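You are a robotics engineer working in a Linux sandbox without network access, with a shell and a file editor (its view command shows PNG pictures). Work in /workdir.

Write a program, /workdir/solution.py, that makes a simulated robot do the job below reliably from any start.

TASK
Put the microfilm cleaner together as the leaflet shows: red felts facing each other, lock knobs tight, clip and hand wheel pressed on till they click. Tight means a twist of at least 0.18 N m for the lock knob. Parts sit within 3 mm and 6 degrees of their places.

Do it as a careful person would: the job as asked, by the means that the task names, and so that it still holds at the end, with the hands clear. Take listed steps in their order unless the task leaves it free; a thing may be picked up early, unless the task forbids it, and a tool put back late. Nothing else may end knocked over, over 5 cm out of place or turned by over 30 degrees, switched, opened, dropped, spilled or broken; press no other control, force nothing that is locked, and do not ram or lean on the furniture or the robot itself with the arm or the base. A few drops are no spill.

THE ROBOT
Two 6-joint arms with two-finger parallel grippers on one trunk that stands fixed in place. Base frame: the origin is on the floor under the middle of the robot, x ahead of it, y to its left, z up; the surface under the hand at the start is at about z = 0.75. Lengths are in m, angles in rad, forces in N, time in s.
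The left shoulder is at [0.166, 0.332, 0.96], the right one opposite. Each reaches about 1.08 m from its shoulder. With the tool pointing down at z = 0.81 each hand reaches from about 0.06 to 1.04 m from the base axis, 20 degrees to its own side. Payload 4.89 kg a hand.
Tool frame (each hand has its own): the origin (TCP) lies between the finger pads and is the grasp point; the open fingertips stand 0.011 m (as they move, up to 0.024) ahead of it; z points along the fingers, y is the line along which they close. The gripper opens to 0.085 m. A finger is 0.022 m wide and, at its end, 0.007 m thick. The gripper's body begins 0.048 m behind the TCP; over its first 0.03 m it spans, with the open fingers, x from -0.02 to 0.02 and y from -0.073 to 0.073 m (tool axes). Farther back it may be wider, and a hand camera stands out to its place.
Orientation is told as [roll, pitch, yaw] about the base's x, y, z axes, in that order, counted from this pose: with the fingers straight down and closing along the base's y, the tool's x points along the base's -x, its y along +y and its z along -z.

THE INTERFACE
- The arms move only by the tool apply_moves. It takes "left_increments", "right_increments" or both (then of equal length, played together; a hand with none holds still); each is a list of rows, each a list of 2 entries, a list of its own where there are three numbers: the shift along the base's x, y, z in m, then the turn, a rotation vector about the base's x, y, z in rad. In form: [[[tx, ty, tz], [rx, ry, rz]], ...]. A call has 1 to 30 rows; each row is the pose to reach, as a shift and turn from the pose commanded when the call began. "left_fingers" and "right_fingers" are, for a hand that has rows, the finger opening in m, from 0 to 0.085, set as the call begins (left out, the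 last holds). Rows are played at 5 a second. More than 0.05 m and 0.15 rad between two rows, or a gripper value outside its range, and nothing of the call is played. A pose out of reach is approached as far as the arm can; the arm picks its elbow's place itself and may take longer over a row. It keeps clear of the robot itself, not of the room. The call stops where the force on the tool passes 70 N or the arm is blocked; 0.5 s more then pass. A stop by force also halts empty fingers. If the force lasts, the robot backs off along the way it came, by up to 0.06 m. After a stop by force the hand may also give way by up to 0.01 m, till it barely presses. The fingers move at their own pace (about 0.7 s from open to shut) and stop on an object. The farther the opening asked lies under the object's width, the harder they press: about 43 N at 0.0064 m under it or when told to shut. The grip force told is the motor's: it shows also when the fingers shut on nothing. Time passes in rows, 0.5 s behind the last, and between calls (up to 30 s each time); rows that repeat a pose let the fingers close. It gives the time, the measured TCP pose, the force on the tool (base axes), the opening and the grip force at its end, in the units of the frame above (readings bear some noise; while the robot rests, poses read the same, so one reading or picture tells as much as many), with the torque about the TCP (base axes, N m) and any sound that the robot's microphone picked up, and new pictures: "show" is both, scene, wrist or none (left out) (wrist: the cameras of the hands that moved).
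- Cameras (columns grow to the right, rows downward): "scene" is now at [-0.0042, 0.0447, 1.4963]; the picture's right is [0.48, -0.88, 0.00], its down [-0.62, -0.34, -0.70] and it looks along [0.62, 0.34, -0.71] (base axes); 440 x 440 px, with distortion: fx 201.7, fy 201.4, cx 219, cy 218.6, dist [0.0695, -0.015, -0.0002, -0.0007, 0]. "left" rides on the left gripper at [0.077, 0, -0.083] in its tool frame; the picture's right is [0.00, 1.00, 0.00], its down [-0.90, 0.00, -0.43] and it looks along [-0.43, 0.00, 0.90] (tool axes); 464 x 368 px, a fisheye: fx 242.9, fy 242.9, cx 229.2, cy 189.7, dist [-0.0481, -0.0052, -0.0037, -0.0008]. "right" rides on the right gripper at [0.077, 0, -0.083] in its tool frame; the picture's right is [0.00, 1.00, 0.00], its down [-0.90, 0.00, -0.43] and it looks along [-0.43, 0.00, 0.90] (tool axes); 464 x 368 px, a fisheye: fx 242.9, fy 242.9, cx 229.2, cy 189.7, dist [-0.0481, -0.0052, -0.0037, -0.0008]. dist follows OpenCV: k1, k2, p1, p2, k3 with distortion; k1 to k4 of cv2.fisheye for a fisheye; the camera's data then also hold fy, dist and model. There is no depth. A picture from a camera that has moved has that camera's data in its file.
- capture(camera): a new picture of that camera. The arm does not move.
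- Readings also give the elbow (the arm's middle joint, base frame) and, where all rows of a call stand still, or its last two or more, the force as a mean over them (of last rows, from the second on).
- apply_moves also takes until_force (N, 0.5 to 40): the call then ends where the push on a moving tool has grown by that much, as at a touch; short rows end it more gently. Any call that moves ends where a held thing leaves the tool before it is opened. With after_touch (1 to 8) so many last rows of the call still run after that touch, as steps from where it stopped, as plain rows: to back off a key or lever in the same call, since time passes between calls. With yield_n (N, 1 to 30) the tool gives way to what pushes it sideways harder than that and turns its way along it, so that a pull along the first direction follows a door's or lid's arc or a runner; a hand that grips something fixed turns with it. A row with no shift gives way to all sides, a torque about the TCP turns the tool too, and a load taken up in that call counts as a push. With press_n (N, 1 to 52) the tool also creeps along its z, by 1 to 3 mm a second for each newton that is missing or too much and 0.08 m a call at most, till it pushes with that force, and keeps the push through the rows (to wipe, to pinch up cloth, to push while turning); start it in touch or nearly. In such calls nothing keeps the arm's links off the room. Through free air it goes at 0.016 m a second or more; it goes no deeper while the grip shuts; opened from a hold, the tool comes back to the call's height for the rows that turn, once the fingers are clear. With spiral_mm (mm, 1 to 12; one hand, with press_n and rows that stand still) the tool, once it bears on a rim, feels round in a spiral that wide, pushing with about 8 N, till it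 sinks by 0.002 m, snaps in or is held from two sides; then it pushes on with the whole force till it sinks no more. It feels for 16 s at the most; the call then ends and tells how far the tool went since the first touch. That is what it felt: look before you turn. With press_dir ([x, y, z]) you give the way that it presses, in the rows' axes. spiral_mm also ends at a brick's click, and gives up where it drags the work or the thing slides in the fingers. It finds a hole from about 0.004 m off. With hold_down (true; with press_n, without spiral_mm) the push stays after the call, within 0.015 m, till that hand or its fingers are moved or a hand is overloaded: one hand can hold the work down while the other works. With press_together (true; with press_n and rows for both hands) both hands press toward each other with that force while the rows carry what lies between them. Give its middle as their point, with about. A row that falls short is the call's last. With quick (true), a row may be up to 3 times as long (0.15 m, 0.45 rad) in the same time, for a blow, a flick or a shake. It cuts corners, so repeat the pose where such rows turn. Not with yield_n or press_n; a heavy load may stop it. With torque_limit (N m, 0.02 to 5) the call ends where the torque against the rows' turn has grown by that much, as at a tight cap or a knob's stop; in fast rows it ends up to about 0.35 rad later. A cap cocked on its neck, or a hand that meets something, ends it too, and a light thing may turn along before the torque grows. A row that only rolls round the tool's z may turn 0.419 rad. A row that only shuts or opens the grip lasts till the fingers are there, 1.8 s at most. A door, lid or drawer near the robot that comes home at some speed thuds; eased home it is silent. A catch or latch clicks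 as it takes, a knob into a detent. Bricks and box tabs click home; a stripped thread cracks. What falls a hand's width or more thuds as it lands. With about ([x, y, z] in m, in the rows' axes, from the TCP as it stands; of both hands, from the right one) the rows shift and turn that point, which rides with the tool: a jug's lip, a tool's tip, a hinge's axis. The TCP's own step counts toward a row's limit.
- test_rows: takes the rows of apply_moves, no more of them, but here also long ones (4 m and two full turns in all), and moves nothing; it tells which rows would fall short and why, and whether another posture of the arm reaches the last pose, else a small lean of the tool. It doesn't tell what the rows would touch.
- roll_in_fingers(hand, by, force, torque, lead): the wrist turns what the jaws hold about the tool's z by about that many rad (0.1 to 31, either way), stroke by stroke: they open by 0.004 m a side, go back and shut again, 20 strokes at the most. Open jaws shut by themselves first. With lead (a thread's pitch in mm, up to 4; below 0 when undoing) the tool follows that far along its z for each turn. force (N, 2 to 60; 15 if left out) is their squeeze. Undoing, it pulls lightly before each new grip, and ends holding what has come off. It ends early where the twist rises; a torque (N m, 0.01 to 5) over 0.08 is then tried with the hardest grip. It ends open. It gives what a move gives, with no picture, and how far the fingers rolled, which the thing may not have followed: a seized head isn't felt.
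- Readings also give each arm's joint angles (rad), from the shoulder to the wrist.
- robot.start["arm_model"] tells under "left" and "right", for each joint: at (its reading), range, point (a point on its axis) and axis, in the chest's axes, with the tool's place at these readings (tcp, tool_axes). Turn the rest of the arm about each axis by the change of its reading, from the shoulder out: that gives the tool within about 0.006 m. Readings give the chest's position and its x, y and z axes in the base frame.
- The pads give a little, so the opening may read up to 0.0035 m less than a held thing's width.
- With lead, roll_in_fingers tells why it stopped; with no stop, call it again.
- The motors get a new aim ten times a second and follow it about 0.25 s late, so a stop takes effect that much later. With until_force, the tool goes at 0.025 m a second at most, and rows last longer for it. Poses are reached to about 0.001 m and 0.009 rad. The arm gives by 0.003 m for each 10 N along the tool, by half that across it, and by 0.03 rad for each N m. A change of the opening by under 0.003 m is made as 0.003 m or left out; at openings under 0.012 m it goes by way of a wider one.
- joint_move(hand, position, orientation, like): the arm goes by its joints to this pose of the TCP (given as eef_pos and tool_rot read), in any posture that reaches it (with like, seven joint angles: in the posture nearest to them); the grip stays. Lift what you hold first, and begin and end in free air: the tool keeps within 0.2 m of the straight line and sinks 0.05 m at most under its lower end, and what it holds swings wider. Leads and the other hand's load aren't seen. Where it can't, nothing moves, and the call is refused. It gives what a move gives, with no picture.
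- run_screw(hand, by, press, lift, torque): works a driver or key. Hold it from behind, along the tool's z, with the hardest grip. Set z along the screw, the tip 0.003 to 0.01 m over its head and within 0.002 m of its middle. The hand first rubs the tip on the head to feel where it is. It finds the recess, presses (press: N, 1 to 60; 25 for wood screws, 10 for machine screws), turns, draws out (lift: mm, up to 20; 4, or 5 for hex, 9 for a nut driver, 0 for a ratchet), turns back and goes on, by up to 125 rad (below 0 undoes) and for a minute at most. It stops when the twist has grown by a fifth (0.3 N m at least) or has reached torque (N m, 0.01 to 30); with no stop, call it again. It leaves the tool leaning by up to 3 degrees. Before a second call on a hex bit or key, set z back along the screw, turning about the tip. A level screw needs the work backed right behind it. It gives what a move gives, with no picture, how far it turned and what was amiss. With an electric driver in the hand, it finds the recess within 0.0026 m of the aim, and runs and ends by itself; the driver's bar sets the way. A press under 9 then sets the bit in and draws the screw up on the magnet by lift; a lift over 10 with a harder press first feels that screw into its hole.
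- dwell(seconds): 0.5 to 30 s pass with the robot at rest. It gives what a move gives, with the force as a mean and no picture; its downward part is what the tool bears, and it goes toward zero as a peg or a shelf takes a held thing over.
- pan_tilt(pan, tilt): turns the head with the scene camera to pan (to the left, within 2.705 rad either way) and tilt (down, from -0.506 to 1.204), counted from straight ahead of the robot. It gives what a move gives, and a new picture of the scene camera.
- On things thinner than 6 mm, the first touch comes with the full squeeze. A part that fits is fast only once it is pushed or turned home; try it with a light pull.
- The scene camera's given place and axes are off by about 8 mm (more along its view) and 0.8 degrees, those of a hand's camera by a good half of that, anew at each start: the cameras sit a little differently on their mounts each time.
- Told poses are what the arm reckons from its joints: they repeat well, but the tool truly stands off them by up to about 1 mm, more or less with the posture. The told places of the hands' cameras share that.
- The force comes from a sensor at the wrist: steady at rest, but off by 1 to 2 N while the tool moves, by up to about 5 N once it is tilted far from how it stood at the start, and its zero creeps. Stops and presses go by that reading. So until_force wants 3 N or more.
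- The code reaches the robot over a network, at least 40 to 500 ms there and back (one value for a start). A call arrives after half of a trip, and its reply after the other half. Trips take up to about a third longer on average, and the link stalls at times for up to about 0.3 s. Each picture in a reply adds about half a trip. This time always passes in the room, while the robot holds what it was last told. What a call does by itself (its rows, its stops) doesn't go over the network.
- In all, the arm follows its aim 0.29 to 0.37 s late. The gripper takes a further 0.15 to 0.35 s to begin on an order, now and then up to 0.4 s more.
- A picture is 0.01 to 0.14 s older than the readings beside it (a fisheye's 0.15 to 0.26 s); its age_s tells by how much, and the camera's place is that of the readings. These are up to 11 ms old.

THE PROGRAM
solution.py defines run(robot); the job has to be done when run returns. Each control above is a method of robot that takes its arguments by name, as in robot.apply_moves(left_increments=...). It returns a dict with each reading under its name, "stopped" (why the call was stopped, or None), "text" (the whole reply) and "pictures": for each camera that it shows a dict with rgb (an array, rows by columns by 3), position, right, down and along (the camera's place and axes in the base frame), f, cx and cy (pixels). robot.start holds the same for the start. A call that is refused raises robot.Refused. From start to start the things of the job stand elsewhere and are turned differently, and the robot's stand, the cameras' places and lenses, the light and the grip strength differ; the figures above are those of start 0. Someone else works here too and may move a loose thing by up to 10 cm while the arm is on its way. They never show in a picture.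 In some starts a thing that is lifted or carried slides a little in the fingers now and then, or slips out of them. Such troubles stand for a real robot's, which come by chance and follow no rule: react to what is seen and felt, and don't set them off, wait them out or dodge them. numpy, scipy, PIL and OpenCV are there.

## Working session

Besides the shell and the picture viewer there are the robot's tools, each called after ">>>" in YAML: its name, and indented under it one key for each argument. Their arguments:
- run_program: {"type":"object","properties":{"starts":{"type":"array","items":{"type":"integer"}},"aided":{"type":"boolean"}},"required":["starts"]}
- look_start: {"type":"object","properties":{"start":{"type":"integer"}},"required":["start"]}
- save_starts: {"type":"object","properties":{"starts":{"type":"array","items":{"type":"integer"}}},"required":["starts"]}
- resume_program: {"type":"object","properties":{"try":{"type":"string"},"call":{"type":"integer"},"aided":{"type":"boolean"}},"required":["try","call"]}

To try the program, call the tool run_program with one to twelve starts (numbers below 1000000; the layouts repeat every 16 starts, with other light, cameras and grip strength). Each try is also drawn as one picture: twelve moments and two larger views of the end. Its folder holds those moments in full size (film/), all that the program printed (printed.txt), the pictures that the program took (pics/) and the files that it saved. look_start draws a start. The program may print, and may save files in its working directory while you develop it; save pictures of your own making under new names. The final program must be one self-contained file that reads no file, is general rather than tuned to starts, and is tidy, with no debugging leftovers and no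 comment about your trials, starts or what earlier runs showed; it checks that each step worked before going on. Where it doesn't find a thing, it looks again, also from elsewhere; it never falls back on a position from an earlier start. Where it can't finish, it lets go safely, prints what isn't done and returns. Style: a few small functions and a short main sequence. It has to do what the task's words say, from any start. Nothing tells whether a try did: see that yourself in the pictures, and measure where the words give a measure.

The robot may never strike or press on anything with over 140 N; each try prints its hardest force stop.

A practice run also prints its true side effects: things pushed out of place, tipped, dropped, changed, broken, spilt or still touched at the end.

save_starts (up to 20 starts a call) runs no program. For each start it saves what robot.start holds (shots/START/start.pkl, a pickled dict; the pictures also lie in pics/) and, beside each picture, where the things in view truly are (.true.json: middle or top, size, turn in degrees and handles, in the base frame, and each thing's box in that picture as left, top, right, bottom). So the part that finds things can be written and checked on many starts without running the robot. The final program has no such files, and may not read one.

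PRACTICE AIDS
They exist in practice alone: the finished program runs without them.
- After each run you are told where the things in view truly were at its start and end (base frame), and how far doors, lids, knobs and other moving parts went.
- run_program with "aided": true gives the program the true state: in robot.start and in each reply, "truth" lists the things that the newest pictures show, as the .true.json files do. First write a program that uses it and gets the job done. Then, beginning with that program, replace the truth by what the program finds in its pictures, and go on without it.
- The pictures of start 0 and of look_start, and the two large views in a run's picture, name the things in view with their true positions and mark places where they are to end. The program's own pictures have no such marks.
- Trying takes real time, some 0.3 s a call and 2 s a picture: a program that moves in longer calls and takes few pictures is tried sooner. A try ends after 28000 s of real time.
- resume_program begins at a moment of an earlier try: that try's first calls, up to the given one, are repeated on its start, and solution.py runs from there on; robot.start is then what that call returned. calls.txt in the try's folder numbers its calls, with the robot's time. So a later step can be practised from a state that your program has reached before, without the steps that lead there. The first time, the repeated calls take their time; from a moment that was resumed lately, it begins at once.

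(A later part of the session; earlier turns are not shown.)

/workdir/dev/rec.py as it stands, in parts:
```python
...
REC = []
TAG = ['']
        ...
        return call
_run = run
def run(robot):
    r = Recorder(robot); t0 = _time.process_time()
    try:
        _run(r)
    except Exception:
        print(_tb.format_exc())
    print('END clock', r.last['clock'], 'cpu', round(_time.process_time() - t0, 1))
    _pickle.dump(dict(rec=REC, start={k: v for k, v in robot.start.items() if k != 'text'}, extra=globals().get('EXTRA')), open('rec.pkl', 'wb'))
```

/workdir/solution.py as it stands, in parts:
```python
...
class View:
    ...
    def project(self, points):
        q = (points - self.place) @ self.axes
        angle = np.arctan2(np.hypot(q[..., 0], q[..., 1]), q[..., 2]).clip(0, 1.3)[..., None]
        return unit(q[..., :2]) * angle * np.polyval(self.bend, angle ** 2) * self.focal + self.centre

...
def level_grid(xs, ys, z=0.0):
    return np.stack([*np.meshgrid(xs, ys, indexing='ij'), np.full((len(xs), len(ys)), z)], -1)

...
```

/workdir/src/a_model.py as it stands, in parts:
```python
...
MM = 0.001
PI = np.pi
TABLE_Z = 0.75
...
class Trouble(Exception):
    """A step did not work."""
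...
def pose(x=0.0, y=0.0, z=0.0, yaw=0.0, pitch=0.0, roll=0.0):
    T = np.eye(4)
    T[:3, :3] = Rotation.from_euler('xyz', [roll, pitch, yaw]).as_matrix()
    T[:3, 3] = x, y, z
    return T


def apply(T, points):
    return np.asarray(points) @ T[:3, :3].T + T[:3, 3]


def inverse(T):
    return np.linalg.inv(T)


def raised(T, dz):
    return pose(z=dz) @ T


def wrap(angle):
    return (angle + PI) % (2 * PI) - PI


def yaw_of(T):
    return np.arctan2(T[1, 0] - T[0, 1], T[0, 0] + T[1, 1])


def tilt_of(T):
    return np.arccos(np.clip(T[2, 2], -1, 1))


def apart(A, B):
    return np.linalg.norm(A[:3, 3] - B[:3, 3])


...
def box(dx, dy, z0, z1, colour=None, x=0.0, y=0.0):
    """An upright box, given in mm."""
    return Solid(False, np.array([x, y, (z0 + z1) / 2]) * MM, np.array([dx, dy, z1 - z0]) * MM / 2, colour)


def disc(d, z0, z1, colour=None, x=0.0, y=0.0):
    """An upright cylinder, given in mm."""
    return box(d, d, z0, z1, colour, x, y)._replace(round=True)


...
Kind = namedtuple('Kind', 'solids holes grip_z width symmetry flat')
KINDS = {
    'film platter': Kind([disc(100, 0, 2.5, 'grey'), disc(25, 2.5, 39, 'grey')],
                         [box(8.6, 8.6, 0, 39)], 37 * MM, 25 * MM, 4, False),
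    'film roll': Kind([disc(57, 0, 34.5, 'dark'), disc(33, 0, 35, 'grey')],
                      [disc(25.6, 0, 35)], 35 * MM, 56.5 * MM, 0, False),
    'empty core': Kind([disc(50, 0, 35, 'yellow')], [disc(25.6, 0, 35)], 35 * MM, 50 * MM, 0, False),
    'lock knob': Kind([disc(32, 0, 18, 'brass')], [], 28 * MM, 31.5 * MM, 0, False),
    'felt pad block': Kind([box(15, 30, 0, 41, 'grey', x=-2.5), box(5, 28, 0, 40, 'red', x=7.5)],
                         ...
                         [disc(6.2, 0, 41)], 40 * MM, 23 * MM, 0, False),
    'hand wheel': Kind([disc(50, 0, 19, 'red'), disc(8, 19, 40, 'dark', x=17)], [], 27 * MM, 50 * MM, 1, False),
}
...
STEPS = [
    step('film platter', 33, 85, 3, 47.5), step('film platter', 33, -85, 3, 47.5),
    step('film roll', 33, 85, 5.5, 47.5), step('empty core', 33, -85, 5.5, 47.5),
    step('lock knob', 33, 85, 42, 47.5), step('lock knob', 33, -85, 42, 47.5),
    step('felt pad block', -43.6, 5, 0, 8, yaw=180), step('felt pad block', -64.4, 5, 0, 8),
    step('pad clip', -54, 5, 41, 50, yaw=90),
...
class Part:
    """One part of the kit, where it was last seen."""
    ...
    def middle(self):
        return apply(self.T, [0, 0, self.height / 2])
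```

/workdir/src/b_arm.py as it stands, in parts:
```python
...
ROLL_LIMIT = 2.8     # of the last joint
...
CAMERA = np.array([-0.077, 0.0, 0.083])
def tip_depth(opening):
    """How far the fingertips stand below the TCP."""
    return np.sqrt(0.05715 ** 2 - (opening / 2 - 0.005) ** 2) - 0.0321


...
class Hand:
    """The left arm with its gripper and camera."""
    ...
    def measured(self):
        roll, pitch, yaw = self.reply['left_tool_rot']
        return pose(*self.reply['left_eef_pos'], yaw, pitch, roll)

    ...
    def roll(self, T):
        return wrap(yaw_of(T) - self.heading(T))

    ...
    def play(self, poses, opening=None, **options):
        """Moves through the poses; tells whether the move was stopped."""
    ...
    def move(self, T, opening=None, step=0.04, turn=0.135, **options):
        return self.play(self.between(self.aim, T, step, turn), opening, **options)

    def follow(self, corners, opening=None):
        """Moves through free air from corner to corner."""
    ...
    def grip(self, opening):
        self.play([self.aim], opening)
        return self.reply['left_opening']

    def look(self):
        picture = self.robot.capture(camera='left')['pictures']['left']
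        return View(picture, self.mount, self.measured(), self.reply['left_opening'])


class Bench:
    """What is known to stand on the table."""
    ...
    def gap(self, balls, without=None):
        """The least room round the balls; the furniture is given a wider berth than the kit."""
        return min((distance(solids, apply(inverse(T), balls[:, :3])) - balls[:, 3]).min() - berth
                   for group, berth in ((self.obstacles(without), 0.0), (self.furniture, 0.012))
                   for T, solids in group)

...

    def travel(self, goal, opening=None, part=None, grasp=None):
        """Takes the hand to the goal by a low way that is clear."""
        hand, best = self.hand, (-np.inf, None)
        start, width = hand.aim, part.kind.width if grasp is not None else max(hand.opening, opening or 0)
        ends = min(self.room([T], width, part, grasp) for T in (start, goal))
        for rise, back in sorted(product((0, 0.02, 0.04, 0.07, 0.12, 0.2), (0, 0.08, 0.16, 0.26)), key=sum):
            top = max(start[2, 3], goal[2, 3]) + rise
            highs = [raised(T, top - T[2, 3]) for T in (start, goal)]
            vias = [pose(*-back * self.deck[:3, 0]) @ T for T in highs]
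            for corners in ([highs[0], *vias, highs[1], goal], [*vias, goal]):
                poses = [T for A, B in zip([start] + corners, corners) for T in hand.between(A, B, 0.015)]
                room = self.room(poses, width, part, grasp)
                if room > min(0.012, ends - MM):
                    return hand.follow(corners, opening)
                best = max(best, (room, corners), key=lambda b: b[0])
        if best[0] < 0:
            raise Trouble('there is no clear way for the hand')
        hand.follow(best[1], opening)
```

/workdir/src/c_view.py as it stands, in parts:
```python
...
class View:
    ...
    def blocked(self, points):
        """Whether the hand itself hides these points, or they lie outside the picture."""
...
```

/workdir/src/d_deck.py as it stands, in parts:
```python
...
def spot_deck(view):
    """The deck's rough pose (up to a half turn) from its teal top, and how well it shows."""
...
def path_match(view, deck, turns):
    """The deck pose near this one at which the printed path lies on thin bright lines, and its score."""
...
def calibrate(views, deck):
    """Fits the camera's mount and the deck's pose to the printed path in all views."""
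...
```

View /tmp/a.png

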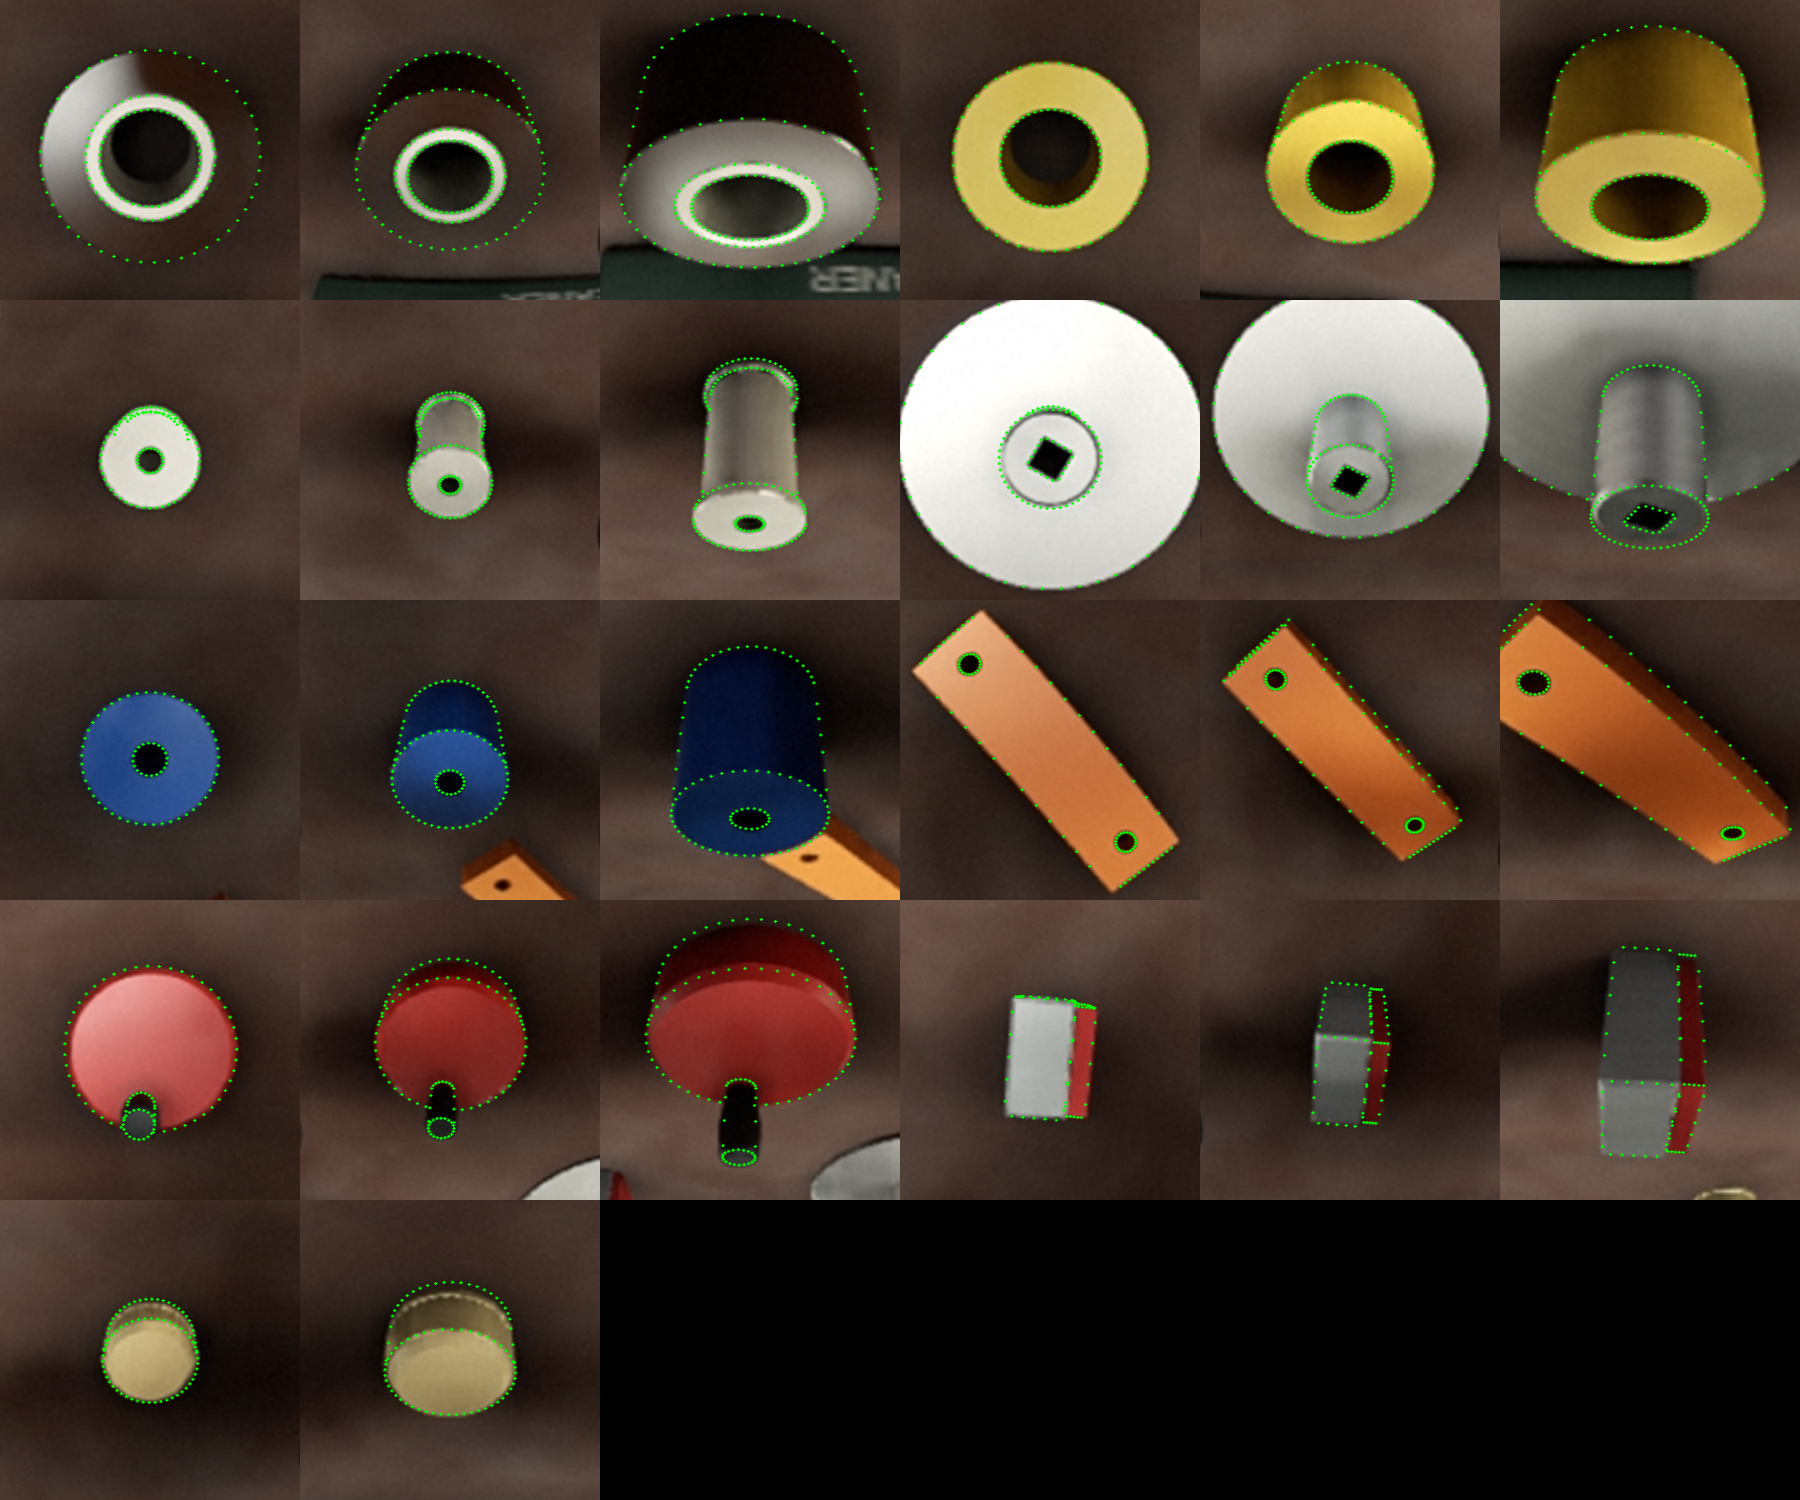

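```bash
cd /workdir; python3 - <<'E'
s=open('src/a_model.py').read()
s=s.replace("Kind([disc(100, 0, 2.5, 'grey'), disc(25, 2.5, 39, 'grey')],","Kind([disc(25, 2.5, 38, 'grey'), disc(23, 38, 39, 'grey'), disc(100, 0, 2.5, 'grey')],")
s=s.replace("Kind([disc(32, 0, 18, 'brass')], [],","Kind([disc(31.5, 3, 16, 'brass'), disc(28, 0, 18, 'brass')], [],")
s=s.replace("Kind([disc(50, 0, 19, 'red'), disc(8, 19, 40, 'dark', x=17)], [],","Kind([disc(50, 2, 16, 'red'), disc(46, 0, 18, 'red'), disc(9, 18, 40, 'dark', x=17)],\n                       [],")
open('src/a_model.py','w').write(s)
s=open('src/b_arm.py').read()
s=s.replace("        ends = min(self.room([T], width, part, grasp) for T in (start, goal))\n","").replace("if room > min(0.012, ends - MM):","if room > 0.012:")
s=s.replace('''    def travel(''','''    def above(self, T, opening, part, held=None):
        """The lowest pose straight over T from which the hand can move off sideways."""
        for dz in np.arange(0.01, 0.12, 0.005):
            high = raised(T, dz)
            low = apply(high @ inverse(held), part.hull)[:, 2].min() if held is not None else high[2, 3] - 0.025
            if low > TABLE_Z + 0.05 and self.room([high], opening, part if held is not None else None, held) > 0.013:
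                return high
        return raised(T, 0.06)

    def travel(''')
open('src/b_arm.py','w').write(s)
E
cat > src/g_steps.py <<'E'


# ---------------------------------------------------------------- taking and setting down

def grasps(part, leans):
    """Poses of the hand, in the part's frame, that hold it."""
    kind, pad = part.kind, 0.015
    for lean, yaw in product(leans, np.arange(0, 2 * PI, PI if kind.flat else PI / 6)):
        yield pose(kind.solids[0].centre[0], 0, kind.grip_z - pad + 0.008 * abs(lean), yaw, -lean) @ pose(z=pad)


def plan(bench, part, places, leans=(0,)):
    """The grasp and the place that leave the hand most room; None where none is free."""
    hand, width, best = bench.hand, part.kind.width, (-np.inf, None)

    def merit(T, opening):
        room = bench.room([raised(T, dz) for dz in (0, 0.02, 0.06)], opening, part)
        return min(room, 0.012) - 0.0005 * abs(hand.roll(T)) - 0.004 * tilt_of(T) if room > 0 else -np.inf

    for grasp in grasps(part, leans):
        taking = merit(part.T @ grasp, width + 0.018)
        for place in places if taking + 0.012 > best[0] else ():
            best = max(best, (taking + merit(place @ grasp, width + 0.004), (grasp, place)), key=lambda b: b[0])
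    return best[1]


def centred(kind, grasp):
    """The grasp as it is once the jaws have shut and have drawn the part into their middle."""
    held = inverse(grasp)
    if kind.flat:
        turn = np.arctan2(held[0, 1], held[1, 1])
        held[:3, :3] = pose(yaw=wrap(2 * turn) / 2)[:3, :3] @ held[:3, :3]
    held[1, 3] = 0
    return inverse(held)


def take(bench, part, grasp):
    """Picks the part up; returns how it is held."""
    hand, opening = bench.hand, part.kind.width + 0.018
    hover = bench.above(part.T @ grasp, opening, part)
    bench.travel(hover, opening)
    TAG[0] = 'pre ' + part.name
    views = [hand.look()]
    T, match = fit(part, views, ON_TABLE)
    LOG('pre', part, T, match)
    if match < 0.35 or apart(T, part.T) > 0.004:
        raise Trouble('it is no longer where it was seen')
    part.T, _ = fit(part, views + part.views, ON_TABLE)
    hand.follow([raised(part.T @ grasp, hover[2, 3] - (part.T @ grasp)[2, 3])])
    if hand.move(part.T @ grasp, step=0.005, until_force=6):
        raise Trouble('the fingers met something on their way down')
    TAG[0] = 'at ' + part.name
    views.append(hand.look())
    part.T, match = fit(part, views + part.views, ON_TABLE)
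    LOG('at', part, part.T, match)
    grasp = centred(part.kind, inverse(part.T) @ hand.measured())
    if abs(hand.grip(0) - part.kind.width) > 0.004:
        raise Trouble('the jaws did not shut on it')
    TAG[0] = 'shut ' + part.name
    held(bench, part, grasp)
    hand.follow([bench.above(hand.aim, part.kind.width, part, grasp)])
    TAG[0] = 'lifted ' + part.name
    held(bench, part, grasp)
    return grasp


def held(bench, part, grasp):
    """How the part sits in the fingers now."""
    hand = bench.hand
    view = hand.look()
    if hand.reply['left_opening'] < part.kind.width - 0.006:
        LOG('LOST', part, part.T, 0)
        raise Trouble('it slipped out of the fingers')
    part.T = view.hand @ inverse(grasp)
    T, match = fit(part, [view], IN_HAND, view.hand)
    LOG(TAG[0].split()[0], part, T, match)
    return grasp


def let_go(bench, part):
    hand = bench.hand
    roomy = bench.room([hand.aim], part.kind.width + 0.012, part) > 2 * MM
    hand.grip(part.kind.width + (0.012 if roomy else 0.004))
    hand.follow([bench.above(hand.aim, hand.opening, part)])


def free_spots(bench, part):
    """Places on the table with room all round, the nearest first."""
    spots = apply(bench.deck, level_grid(np.arange(-0.22, 0.11, 0.03), np.arange(-0.45, 0.46, 0.03)).reshape(-1, 3))
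    spots[:, 2] = TABLE_Z
    radius = np.hypot(part.hull[:, 0], part.hull[:, 1]).max()
    spots = [p for p in spots if 0.4 < np.linalg.norm((p - bench.hand.base)[:2]) < 0.8
             and bench.gap(np.array([[*p + [0, 0, 0.02], radius]]), part) > 0.045]
    return sorted(spots, key=lambda p: np.linalg.norm(p - part.T[:3, 3]))


def set_down(bench, part, grasp, place):
    hand = bench.hand
    bench.travel(bench.above(place @ grasp, part.kind.width, part, grasp), None, part, grasp)
    TAG[0] = 'ferry ' + part.name
    grasp = held(bench, part, grasp)
    hand.move(raised(place @ grasp, -0.003), step=0.004, until_force=4)
    part.T = place
    let_go(bench, part)


def bring_near(bench, part):
    """Moves a part that the upright hand cannot take to a free spot."""
    places = [pose(*p, yaw_of(part.T) + turn) for p in free_spots(bench, part)[:2] for turn in (0, -1, 1)]
    choice = plan(bench, part, places, (0.15, -0.15, 0.3, -0.3, 0.45, -0.45))
    if choice is None:
        raise Trouble('it cannot be reached')
    set_down(bench, part, take(bench, part, choice[0]), choice[1])


# ---------------------------------------------------------------- fitting

def insert(bench, part, grasp, seat, entry):
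    """Sets the held part on its pin or into its slot."""
    hand = bench.hand
    rest = {'lock knob': 5.5, 'pad clip': 2.0, 'hand wheel': 2.0}.get(part.name, 0) * MM
    hover = bench.above(raised(seat @ grasp, entry), part.kind.width, part, grasp)
    bench.travel(hover, None, part, grasp)
    TAG[0] = 'above ' + part.name
    grasp = held(bench, part, grasp)
    goal = seat @ grasp
    hand.follow([raised(goal, entry + 0.005)])
    TAG[0] = 'near ' + part.name
    held(bench, part, grasp)
    hand.move(raised(goal, -0.003), step=0.004, until_force=6)
    short = hand.measured()[2, 3] - goal[2, 3] - rest
    print('   down', round(short / MM, 1), 'off', np.round((hand.measured() - goal)[:2, 3] / MM, 1), hand.reply['left_force'])
    if short > 0.002:
        hand.play([hand.aim] * 3, press_n=8, spiral_mm=3)
        print('   spiral', round((hand.measured()[2, 3] - goal[2, 3] - rest) / MM, 1), np.round((hand.measured() - goal)[:2, 3] / MM, 1), hand.reply['stopped'])
        hand.move(raised(hand.aim, goal[2, 3] - 0.003 - hand.aim[2, 3]), step=0.004, until_force=6)
        short = hand.measured()[2, 3] - goal[2, 3] - rest
        print('   down', round(short / MM, 1))
    TAG[0] = 'seated ' + part.name
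    held(bench, part, grasp)
    if short > 0.002:
        raise Trouble('it did not go home')
    part.T = seat


def turned(T, axis, angle):
    """T turned about the upright axis of a seat."""
    centre = pose(*axis[:3, 3])
    return centre @ pose(yaw=angle) @ inverse(centre) @ T


def tighten(bench, part):
    """Runs the held knob down its stud in long strokes with a light grip, then twists it tight."""
    hand, axis = bench.hand, part.T
    hand.move(raised(hand.aim, -1.0 * MM), part.kind.width - 1.5 * MM)
    total = 0
    for _ in range(10):
        angle = hand.roll(hand.aim) + ROLL_LIMIT - 0.1
        r0 = hand.roll(hand.aim)
        stopped = hand.move(raised(turned(hand.aim, axis, -angle), -angle / (2 * PI) * MM), turn=0.4, torque_limit=0.15)
        total += r0 - hand.roll(hand.measured())
        print('   stroke', round(total, 2), stopped, round((hand.measured()[2, 3] - axis[2, 3] - part.kind.grip_z) / MM, 1), hand.reply['left_force'], hand.reply['left_ft_torque'], hand.reply['left_grip_force'])
        hand.grip(part.kind.width + 0.009)
        z = hand.measured()[2, 3]
        hand.move(pose(*axis[:2, 3], z, hand.heading(hand.aim) + (0 if stopped else ROLL_LIMIT - 0.1)), turn=0.4)
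        TAG[0] = 'stroke ' + part.name
        hand.look()
        if stopped:
            hand.grip(0)
            stopped = hand.move(turned(hand.aim, axis, -0.8), turn=0.03, torque_limit=0.35)
            print('   twist', stopped, round(hand.roll(hand.measured()), 2), hand.reply['left_ft_torque'])
            if stopped:
                return
        hand.grip(part.kind.width - 1.5 * MM)
    raise Trouble('it did not come tight')


def press_home(bench, part):
    """Presses on the part with the shut fingertips, harder step by step, till it clicks."""
    hand = bench.hand
    x, z = (-0.003, 0.018) if part.name == 'hand wheel' else (0, 0.012)
    touch = min((part.T @ pose(x, 0, z + tip_depth(0), yaw) for yaw in (0, PI)), key=lambda T: abs(hand.roll(T)))
    bench.travel(raised(touch, 0.04), 0)
    hand.move(raised(touch, -0.002), step=0.005, until_force=5)
    print('   touch', round((hand.measured() - touch)[2, 3] / MM, 1))
    while 'snap' not in hand.heard and hand.reply['left_force'][2] < 52 and hand.aim[2, 3] > touch[2, 3] - 0.025:
        hand.move(raised(hand.aim, -0.003), step=0.0015)
        print('   press', round((hand.measured() - touch)[2, 3] / MM, 1), hand.reply['left_force'])
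    hand.follow([raised(touch, 0.04)])
    if 'snap' not in hand.heard:
        raise Trouble('it did not click')


def seats(bench, job):
    """The poses in which a part may take its place."""
    n = KINDS[job.kind].symmetry or 12
    return [bench.deck @ job.seat @ pose(yaw=2 * PI * k / n) for k in range(n)]


def do_step(bench, job):
    hand = bench.hand
    part = locate(bench, job.kind, job.seat)
    choice = plan(bench, part, seats(bench, job))
    if choice is None:
        print('   ferry')
        bring_near(bench, part)
        return False
    grasp, seat = take(bench, part, choice[0]), choice[1]
    if job.kind == 'lock knob':
        seat = seat @ pose(yaw=ROLL_LIMIT - 0.2 - hand.roll(seat @ grasp))
    hand.heard = ''
    insert(bench, part, grasp, seat, job.entry - job.seat[2, 3])
    if job.kind == 'lock knob':
        tighten(bench, part)
    let_go(bench, part)
    bench.loose.remove(part)
    bench.fitted.append(part)
    if job.kind in ('pad clip', 'hand wheel') and 'snap' not in hand.heard:
        press_home(bench, part)
    TAG[0] = 'done ' + part.name
    bench.travel(raised(hand.aim, 0.02), 0.06)
    T, match = fit(part, [hand.look()], ON_TABLE)
    LOG('done', part, T, match)
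    return True


def viewpoint(bench, spot, height=0.13):
    """A pose from which the camera looks down on the spot."""
    heading = bench.hand.heading(pose(*spot))
    for lean, turn in product((0, 0.2, 0.4, 0.6), (0, 0.5, -0.5)):
        T = pose(*spot, heading + turn, -lean) @ pose(x=0.04, z=height)
        if bench.room([T], 0.085) > 0.013:
            return T
    raise Trouble('there is no room to look at it')


def locate(bench, name, seat):
    hand = bench.hand
    for _ in range(3):
        known = [p for p in bench.loose if p.name == name]
        if not known:
            survey(bench)
            continue
        spot = min(known, key=lambda p: apart(p.T, bench.deck @ seat)).middle()
        bench.travel(viewpoint(bench, spot), 0.085)
        TAG[0] = 'high ' + name
        view = hand.look()
        found = [p for p in observe(bench, view) if p.name == name]
        if found:
            part = min(found, key=lambda p: np.linalg.norm(p.middle() - spot))
            if np.linalg.norm(part.middle() - spot) < 0.03:
                T, match = fit(part, [view], ON_TABLE)
                part.T, part.views = T, [view]
                LOG('high', part, T, match)
                return part
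            print('   MOVED', name, spot, part.middle())
    raise Trouble('it was not found')
E
cat > src/h_main.py <<'E'


# ---------------------------------------------------------------- main sequence

def park_right_arm(robot):
    shift = np.array([0.3, -0.5, 1.05]) - robot.start['right_eef_pos']
    n = int(np.linalg.norm(shift) / 0.04) + 1
    robot.apply_moves(right_increments=[[(shift * k / n).tolist(), [0, 0, 0]] for k in range(1, n + 1)])


def camera_at(x, y, z, yaw=0.0, lean=0.0):
    return pose(x, y, z, yaw, -lean) @ pose(*-CAMERA)


def find_deck(bench):
    """Finds the deck, and with it how the camera truly sits on the hand."""
    hand = bench.hand
    TAG[0] = 'first'
    score, deck = spot_deck(hand.look())
    TAG[0] = 'cal'
    hand.follow([deck @ camera_at(-0.06, 0, 0.34)])
    views = [hand.look()]
    score, deck = spot_deck(views[0])
    deck = max((path_match(views[0], deck @ pose(yaw=flip), np.radians(np.arange(-4, 5))) for flip in (0, PI)),
               key=lambda m: m[0])[1]
    for spot in [(-0.05, 0.11, 0.2, 0, 0), (-0.02, 0.17, 0.21, -1.5, 0.4), (-0.02, -0.02, 0.2, -1.5, 0),
                 (-0.19, 0, 0.19, 0, 0.4), (-0.05, -0.11, 0.2, 0, 0), (-0.02, -0.17, 0.21, 1.5, 0.4),
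                 (-0.02, 0.02, 0.2, 1.5, 0)]:
        hand.follow([deck @ camera_at(*spot)])
        views.append(hand.look())
    hand.mount, bench.deck, share = calibrate(views, deck)
    print('calibrated', np.round(hand.mount * 1e3, 1), np.round(bench.deck[:3, 3], 4), round(yaw_of(bench.deck), 4), round(share, 2))
    EXTRA.update(mount=hand.mount, deck=bench.deck)
    bench.furniture = [(bench.deck, [box(1000, 3000, -30, 1000, x=835)]),
                       (bench.deck @ pose(0.105, 0, -0.03, pitch=PI / 6), [box(300, 465, 0, 310, x=150)])]
    hand.follow([deck @ camera_at(-0.1, 0, 0.33)])


def survey(bench):
    hand = bench.hand
    TAG[0] = 'survey'
    for x, y, lean in [(-0.02, -0.38, 0.2), (-0.18, -0.38, 0), (-0.2, 0, 0), (-0.18, 0.38, 0), (-0.02, 0.38, 0.2)]:
        bench.travel(bench.deck @ camera_at(x, y, 0.33, 0, lean), 0.085)
        observe(bench, hand.look())


def run(robot):
    bench = Bench(Hand(robot))
    park_right_arm(robot)
    find_deck(bench)
    survey(bench)
    for job in STEPS:
        for attempt in range(5):
            print(job.kind, bench.hand.reply['clock'])
            try:
                if do_step(bench, job):
                    break
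            except Trouble as e:
                print('   TROUBLE', job.kind, e)
                if 'home' in str(e) or 'tight' in str(e) or 'click' in str(e):
                    bench.hand.grip(min(0.085, bench.hand.reply['left_opening'] + 0.006))
                    bench.hand.follow([raised(bench.hand.aim, 0.08)])
                    bench.hand.look()
                    return
                bench.hand.follow([raised(bench.hand.aim, 0.04)], 0.085)
                TAG[0] = 'after ' + job.kind
                observe(bench, bench.hand.look())
    bench.travel(bench.deck @ camera_at(-0.1, 0, 0.25), 0.085)
    TAG[0] = 'end'
    bench.hand.look()
E
cat > dev/truth.py <<'E'


def observe(bench, view):
    seen = []
    for t in bench.hand.robot.truth:
        if t['name'] not in KINDS: continue
        p = _tpart(t)
        if any(np.linalg.norm(p.middle() - q.middle()) < 0.01 for q in bench.fitted): continue
        if t['tilt'] > 8 or t['foot_top_z'][0] > 0.753:
            print('   ODD POSE', t); raise SystemError('odd')
        seen.append(p)
    keep = []
    for q in bench.loose:
        same = [p for p in seen if p.name == q.name and apart(p.T, q.T) < 0.02]
        if same: continue
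        if not view.blocked(q.middle()[None])[0] and np.linalg.norm(view.project(q.middle()) - [230, 150]) < 130:
            print('   gone', q.name); continue
        keep.append(q)
    bench.loose = keep + seen
    return seen
E
python3 - <<'E'
s=open('/workdir/dev/rec.py').read()
s=s.replace("_run = run\n","""EXTRA = {'log': []}
_out = open('log.txt', 'w')
_print = print
def print(*a):
    _print(*a, file=_out, flush=True)
    s = ' '.join(map(str, a))
    if any(k in s for k in ('TROUBLE', 'ODD', 'LOST', 'MOVED', 'END', 'Error', 'not done', 'Not done')): _print(s[:300])
def _tpart(t):
    p = Part(t['name'], np.eye(4)); c = t['centre']
    p.T = pose(c[0], c[1], c[2] - p.height / 2 if t['foot_top_z'][0] > 0.7505 else 0.75, np.radians(t['yaw'] + (90 if t['name'].startswith('felt') else 0))); return p
def LOG(tag, part, T, match):
    r = REC[-1]; H = pose(*r['state']['left_eef_pos'], *r['state']['left_tool_rot'][::-1])
    r.update(name=part.name, prior=part.T.copy(), fit=T.copy(), match=match)
    mid = apply(T, [0, 0, part.height / 2]); ts = [t for t in r['truth'] if t['name'] == part.name]
    D = inverse(H) @ T @ inverse(part.T) @ H
    s = f"   {tag:7s} m {match:.2f} fit-prior {np.round(H[:3,:3].T @ (mid - part.middle()) / MM, 1)} pitch {np.degrees(np.arcsin(D[0,2])):.1f} w {r['state']['left_opening']}"
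    if ts:
        t = min(ts, key=lambda t: np.linalg.norm(mid - t['centre']))
        s += f" | true-prior {np.round(H[:3,:3].T @ (t['centre'] - part.middle()) / MM, 1)} tilt {t['tilt']} dyaw {np.degrees(wrap(yaw_of(_tpart(t).T) - yaw_of(T))) if part.kind.symmetry else 0:.1f}"
        if tag == 'LOST': s += str(t)
    print(s)
_run = run
""")
s=s.replace("print(_tb.format_exc())","print(_tb.format_exc()[-1500:]); _print(_tb.format_exc()[-300:])")
open('/workdir/dev/rec.py','w').write(s)
E
cat src/*.py dev/truth.py dev/rec.py > solution.py; python3 -c "import solution"; rm -f log.txt
```

```text
(no output)
```

>>> run_program:
  starts: [32,35,40]
  aided: true

```text
start 32: the program ran to its end; ended at 592 s after 374 calls; force stops 0; side effects: none; picture: runs/011_start32/film.png
truly, at the start (base frame, m): film platter middle [0.908, 0.858, 0.769], turned 105.0 degrees; film platter middle [0.75, 0.143, 0.769], turned -54.0 degrees; film roll middle [0.491, 0.044, 0.767], turned 169.0 degrees; empty core middle [0.66, 0.8, 0.767], turned -84.0 degrees; guide roller middle [0.633, 0.858, 0.77], turned -70.0 degrees; dust roller middle [0.574, 0.742, 0.769], turned -138.0 degrees; felt pad block middle [0.661, 0.04, 0.77], turned 31.0 degrees; felt pad block middle [0.573, 0.225, 0.77], turned 165.0 degrees; lock knob middle [0.919, 0.723, 0.759], turned -88.0 degrees; lock knob middle [0.432, 0.191, 0.759], turned -23.0 degrees; pad clip middle [0.749, 0.744, 0.756], turned -78.0 degrees; hand wheel middle [0.926, 0.13, 0.77], turned -61.0 degrees; cleaner deck middle [0.66, 0.45, 0.79], turned -90.0 degrees
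truly, at the end (base frame, m): film platter middle [0.693, 0.365, 0.802], turned 91.0 degrees; film platter middle [0.693, 0.535, 0.802], turned -2.0 degrees; film roll middle [0.692, 0.535, 0.803], turned -155.0 degrees; empty core middle [0.693, 0.364, 0.803], turned -145.0 degrees; guide roller middle [0.606, 0.381, 0.803], turned -19.0 degrees; dust roller middle [0.606, 0.56, 0.802], turned -151.0 degrees; felt pad block middle [0.595, 0.455, 0.8], turned -90.0 degrees; felt pad block middle [0.616, 0.455, 0.8], turned 90.0 degrees; lock knob middle [0.692, 0.365, 0.831], turned 83.0 degrees; pad clip middle [0.606, 0.455, 0.827], turned -90.0 degrees; hand wheel middle [0.605, 0.324, 0.803], turned -91.0 degrees; cleaner deck middle [0.66, 0.45, 0.79], turned -90.0 degrees; leaflet middle [0.879, 0.45, 0.883], turned -90.0 degrees
truly, parts that move: lamp three post turns from -25 (shut) to 25 (open) degrees: 0 at the start, 0 to 0 on the way, 0 at the end; lamp three shade turns from -50 (shut) to 50 (open) degrees: 0 at the start, 0 to 0 on the way, 0 at the end
   TROUBLE film roll it is no longer where it was seen
   TROUBLE film roll the arm was stopped on its way (stopped in row 3 (left hand): the held thing left the tool; the commanded pose is now the measured one)
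   TROUBLE lock knob there is no room to look at it
   TROUBLE lock knob there is no room to look at it
   TROUBLE lock knob there is no room to look at it
   TROUBLE lock knob there is no room to look at it
   TROUBLE lock knob there is no room to look at it
END clock 591.3 cpu 10.3

start 35: the program ran to its end; ended at 255 s after 205 calls; force stops 0; side effects: none; picture: runs/011_start35/film.png
truly, at the start (base frame, m): film platter middle [0.677, 0.724, 0.769], turned -120.0 degrees; film platter middle [0.683, 0.098, 0.769], turned -63.0 degrees; film roll middle [0.447, 0.3, 0.767], turned 128.0 degrees; empty core middle [0.433, 0.54, 0.767], turned -177.0 degrees; guide roller middle [0.47, 0.786, 0.77], turned -153.0 degrees; dust roller middle [0.663, 0.86, 0.769], turned -171.0 degrees; felt pad block middle [0.886, 0.131, 0.77], turned 104.0 degrees; felt pad block middle [0.685, -0.048, 0.77], turned -4.0 degrees; lock knob middle [0.875, 0.665, 0.759], turned -164.0 degrees; lock knob middle [0.825, -0.011, 0.759], turned -142.0 degrees; pad clip middle [0.76, 0.906, 0.756], turned -139.0 degrees; hand wheel middle [0.571, 0.021, 0.77], turned -10.0 degrees; cleaner deck middle [0.61, 0.4, 0.79], turned -90.0 degrees
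truly, at the end (base frame, m): film platter middle [0.643, 0.485, 0.802], turned -90.0 degrees; film platter middle [0.643, 0.315, 0.802], turned 0.0 degrees; film roll middle [0.643, 0.486, 0.803], turned 145.0 degrees; empty core middle [0.643, 0.315, 0.803], turned 157.0 degrees; guide roller middle [0.47, 0.786, 0.77], turned -153.0 degrees; dust roller middle [0.663, 0.86, 0.769], turned -171.0 degrees; felt pad block middle [0.886, 0.131, 0.77], turned 104.0 degrees; felt pad block middle [0.685, -0.048, 0.77], turned -4.0 degrees; lock knob middle [0.801, -0.085, 0.759], turned -125.0 degrees; pad clip middle [0.76, 0.906, 0.756], turned -139.0 degrees; hand wheel middle [0.571, 0.021, 0.77], turned -10.0 degrees
truly, parts that move: lamp three post turns from -25 (shut) to 25 (open) degrees: 0 at the start, 0 to 0 on the way, 0 at the end
 lock knob there is no room to look at it
   TROUBLE lock knob there is no room to look at it
   TROUBLE lock knob the arm was stopped on its way (stopped in row 8 (left hand): the held thing left the tool; the commanded pose is now the measured one)
   TROUBLE lock knob there is no room to look at it
   TROUBLE lock knob there is no room to look at it
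   TROUBLE lock knob there is no room to look at it
   TROUBLE lock knob there is no room to look at it
   TROUBLE felt pad block there is no room to look at it
   TROUBLE felt pad block there is no room to look at it
   TROUBLE felt pad block there is no room to look at it
   TROUBLE felt pad block there is no room to look at it
   TROUBLE felt pad block there is no room to look at it
   TROUBLE felt pad block there is no room to look at it
   TROUBLE felt pad block there is no room to look at it
   TROUBLE felt pad block there is no room to look at it
   TROUBLE felt pad block there is no room to look at it
   TROUBLE felt pad block there is no room to look at it
   TROUBLE pad clip there is no clear way for the hand
   TROUBLE pad clip there is no clear way for the hand
   TROUBLE pad clip there is no clear way for the hand
   TROUBLE pad clip there is no clear way for the hand
   TROUBLE pad clip there is no clear way for the hand
   TROUBLE dust roller there is no clear way for the hand
   TROUBLE dust roller there is no clear way for the hand
   TROUBLE dust roller there is no clear way for the hand
   TROUBLE dust roller there is no clear way for the hand
   TROUBLE dust roller there is no clear way for the hand
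   TROUBLE guide roller there is no clear way for the hand
   TROUBLE guide roller there is no clear way for the hand
   TROUBLE guide roller there is no clear way for the hand
   TROUBLE guide roller there is no clear way for the hand
   TROUBLE guide roller there is no clear way for the hand
   TROUBLE hand wheel there is no clear way for the hand
   TROUBLE hand wheel there is no clear way for the hand
   TROUBLE hand wheel there is no clear way for the hand
   TROUBLE hand wheel there is no clear way for the hand
   TROUBLE hand wheel there is no clear way for the hand
y", line 883, in run
    bench.travel(bench.deck @ camera_at(-0.1, 0, 0.25), 0.085)
    ~~~~~~~~~~~~^^^^^^^^^^^^^^^^^^^^^^^^^^^^^^^^^^^^^^^^^^^^^^
  File "solution.py", line 329, in travel
    raise Trouble('there is no clear way for the hand')
<run_path>.Trouble: there is no clear way for the hand

END clock 254.1 cpu 14.9

start 40: the program ran to its end; ended at 548 s after 407 calls; force stops 0; side effects: none; picture: runs/011_start40/film.png
truly, at the start (base frame, m): film platter middle [0.691, 0.583, 0.769], turned -85.0 degrees; film platter middle [0.748, 0.034, 0.769], turned -80.0 degrees; film roll middle [0.509, 0.032, 0.767], turned -1.0 degrees; empty core middle [0.899, 0.793, 0.767], turned -111.0 degrees; guide roller middle [0.922, 0.607, 0.77], turned -100.0 degrees; dust roller middle [0.555, 0.761, 0.769], turned 6.0 degrees; felt pad block middle [0.509, 0.229, 0.77], turned -79.0 degrees; felt pad block middle [0.658, 0.091, 0.77], turned 127.0 degrees; lock knob middle [0.686, 0.791, 0.759], turned 94.0 degrees; lock knob middle [0.857, 0.074, 0.759], turned 152.0 degrees; pad clip middle [0.766, 0.73, 0.756], turned -175.0 degrees; hand wheel middle [0.852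, -0.099, 0.77], turned 127.0 degrees; cleaner deck middle [0.66, 0.35, 0.79], turned -90.0 degrees
truly, at the end (base frame, m): film platter middle [0.693, 0.435, 0.802], turned -94.0 degrees; film platter middle [0.693, 0.265, 0.802], turned -90.0 degrees; film roll middle [0.693, 0.435, 0.803], turned 26.0 degrees; empty core middle [0.693, 0.265, 0.803], turned -149.0 degrees; dust roller middle [0.606, 0.46, 0.802], turned -2.0 degrees; felt pad block middle [0.595, 0.355, 0.8], turned -90.0 degrees; felt pad block middle [0.658, 0.091, 0.77], turned 127.0 degrees; lock knob middle [0.693, 0.435, 0.831], turned 173.0 degrees; lock knob middle [0.857, 0.074, 0.759], turned 152.0 degrees; pad clip middle [0.606, 0.355, 0.827], turned -90.0 degrees; hand wheel middle [0.606, 0.224, 0.803], turned -94.0 degrees; cleaner deck middle [0.66, 0.35, 0.79], turned -90.0 degrees; leaflet middle [0.879, 0.35, 0.883], turned -90.0 degrees
truly, parts that move: lamp three post turns from -25 (shut) to 25 (open) degrees: 0 at the start, 0 to 0 on the way, 0 at the end; lamp three shade turns from -50 (shut) to 50 (open) degrees: 0 at the start, 0 to 0 on the way, 0 at the end
   TROUBLE lock knob there is no room to look at it
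   TROUBLE lock knob there is no room to look at it
   TROUBLE lock knob there is no room to look at it
   TROUBLE lock knob there is no room to look at it
   TROUBLE lock knob there is no room to look at it
   TROUBLE guide roller there is no room to look at it
   TROUBLE guide roller there is no room to look at it
   TROUBLE guide roller there is no room to look at it
   TROUBLE guide roller there is no room to look at it
   TROUBLE guide roller there is no room to look at it
END clock 548.3 cpu 10.8
```

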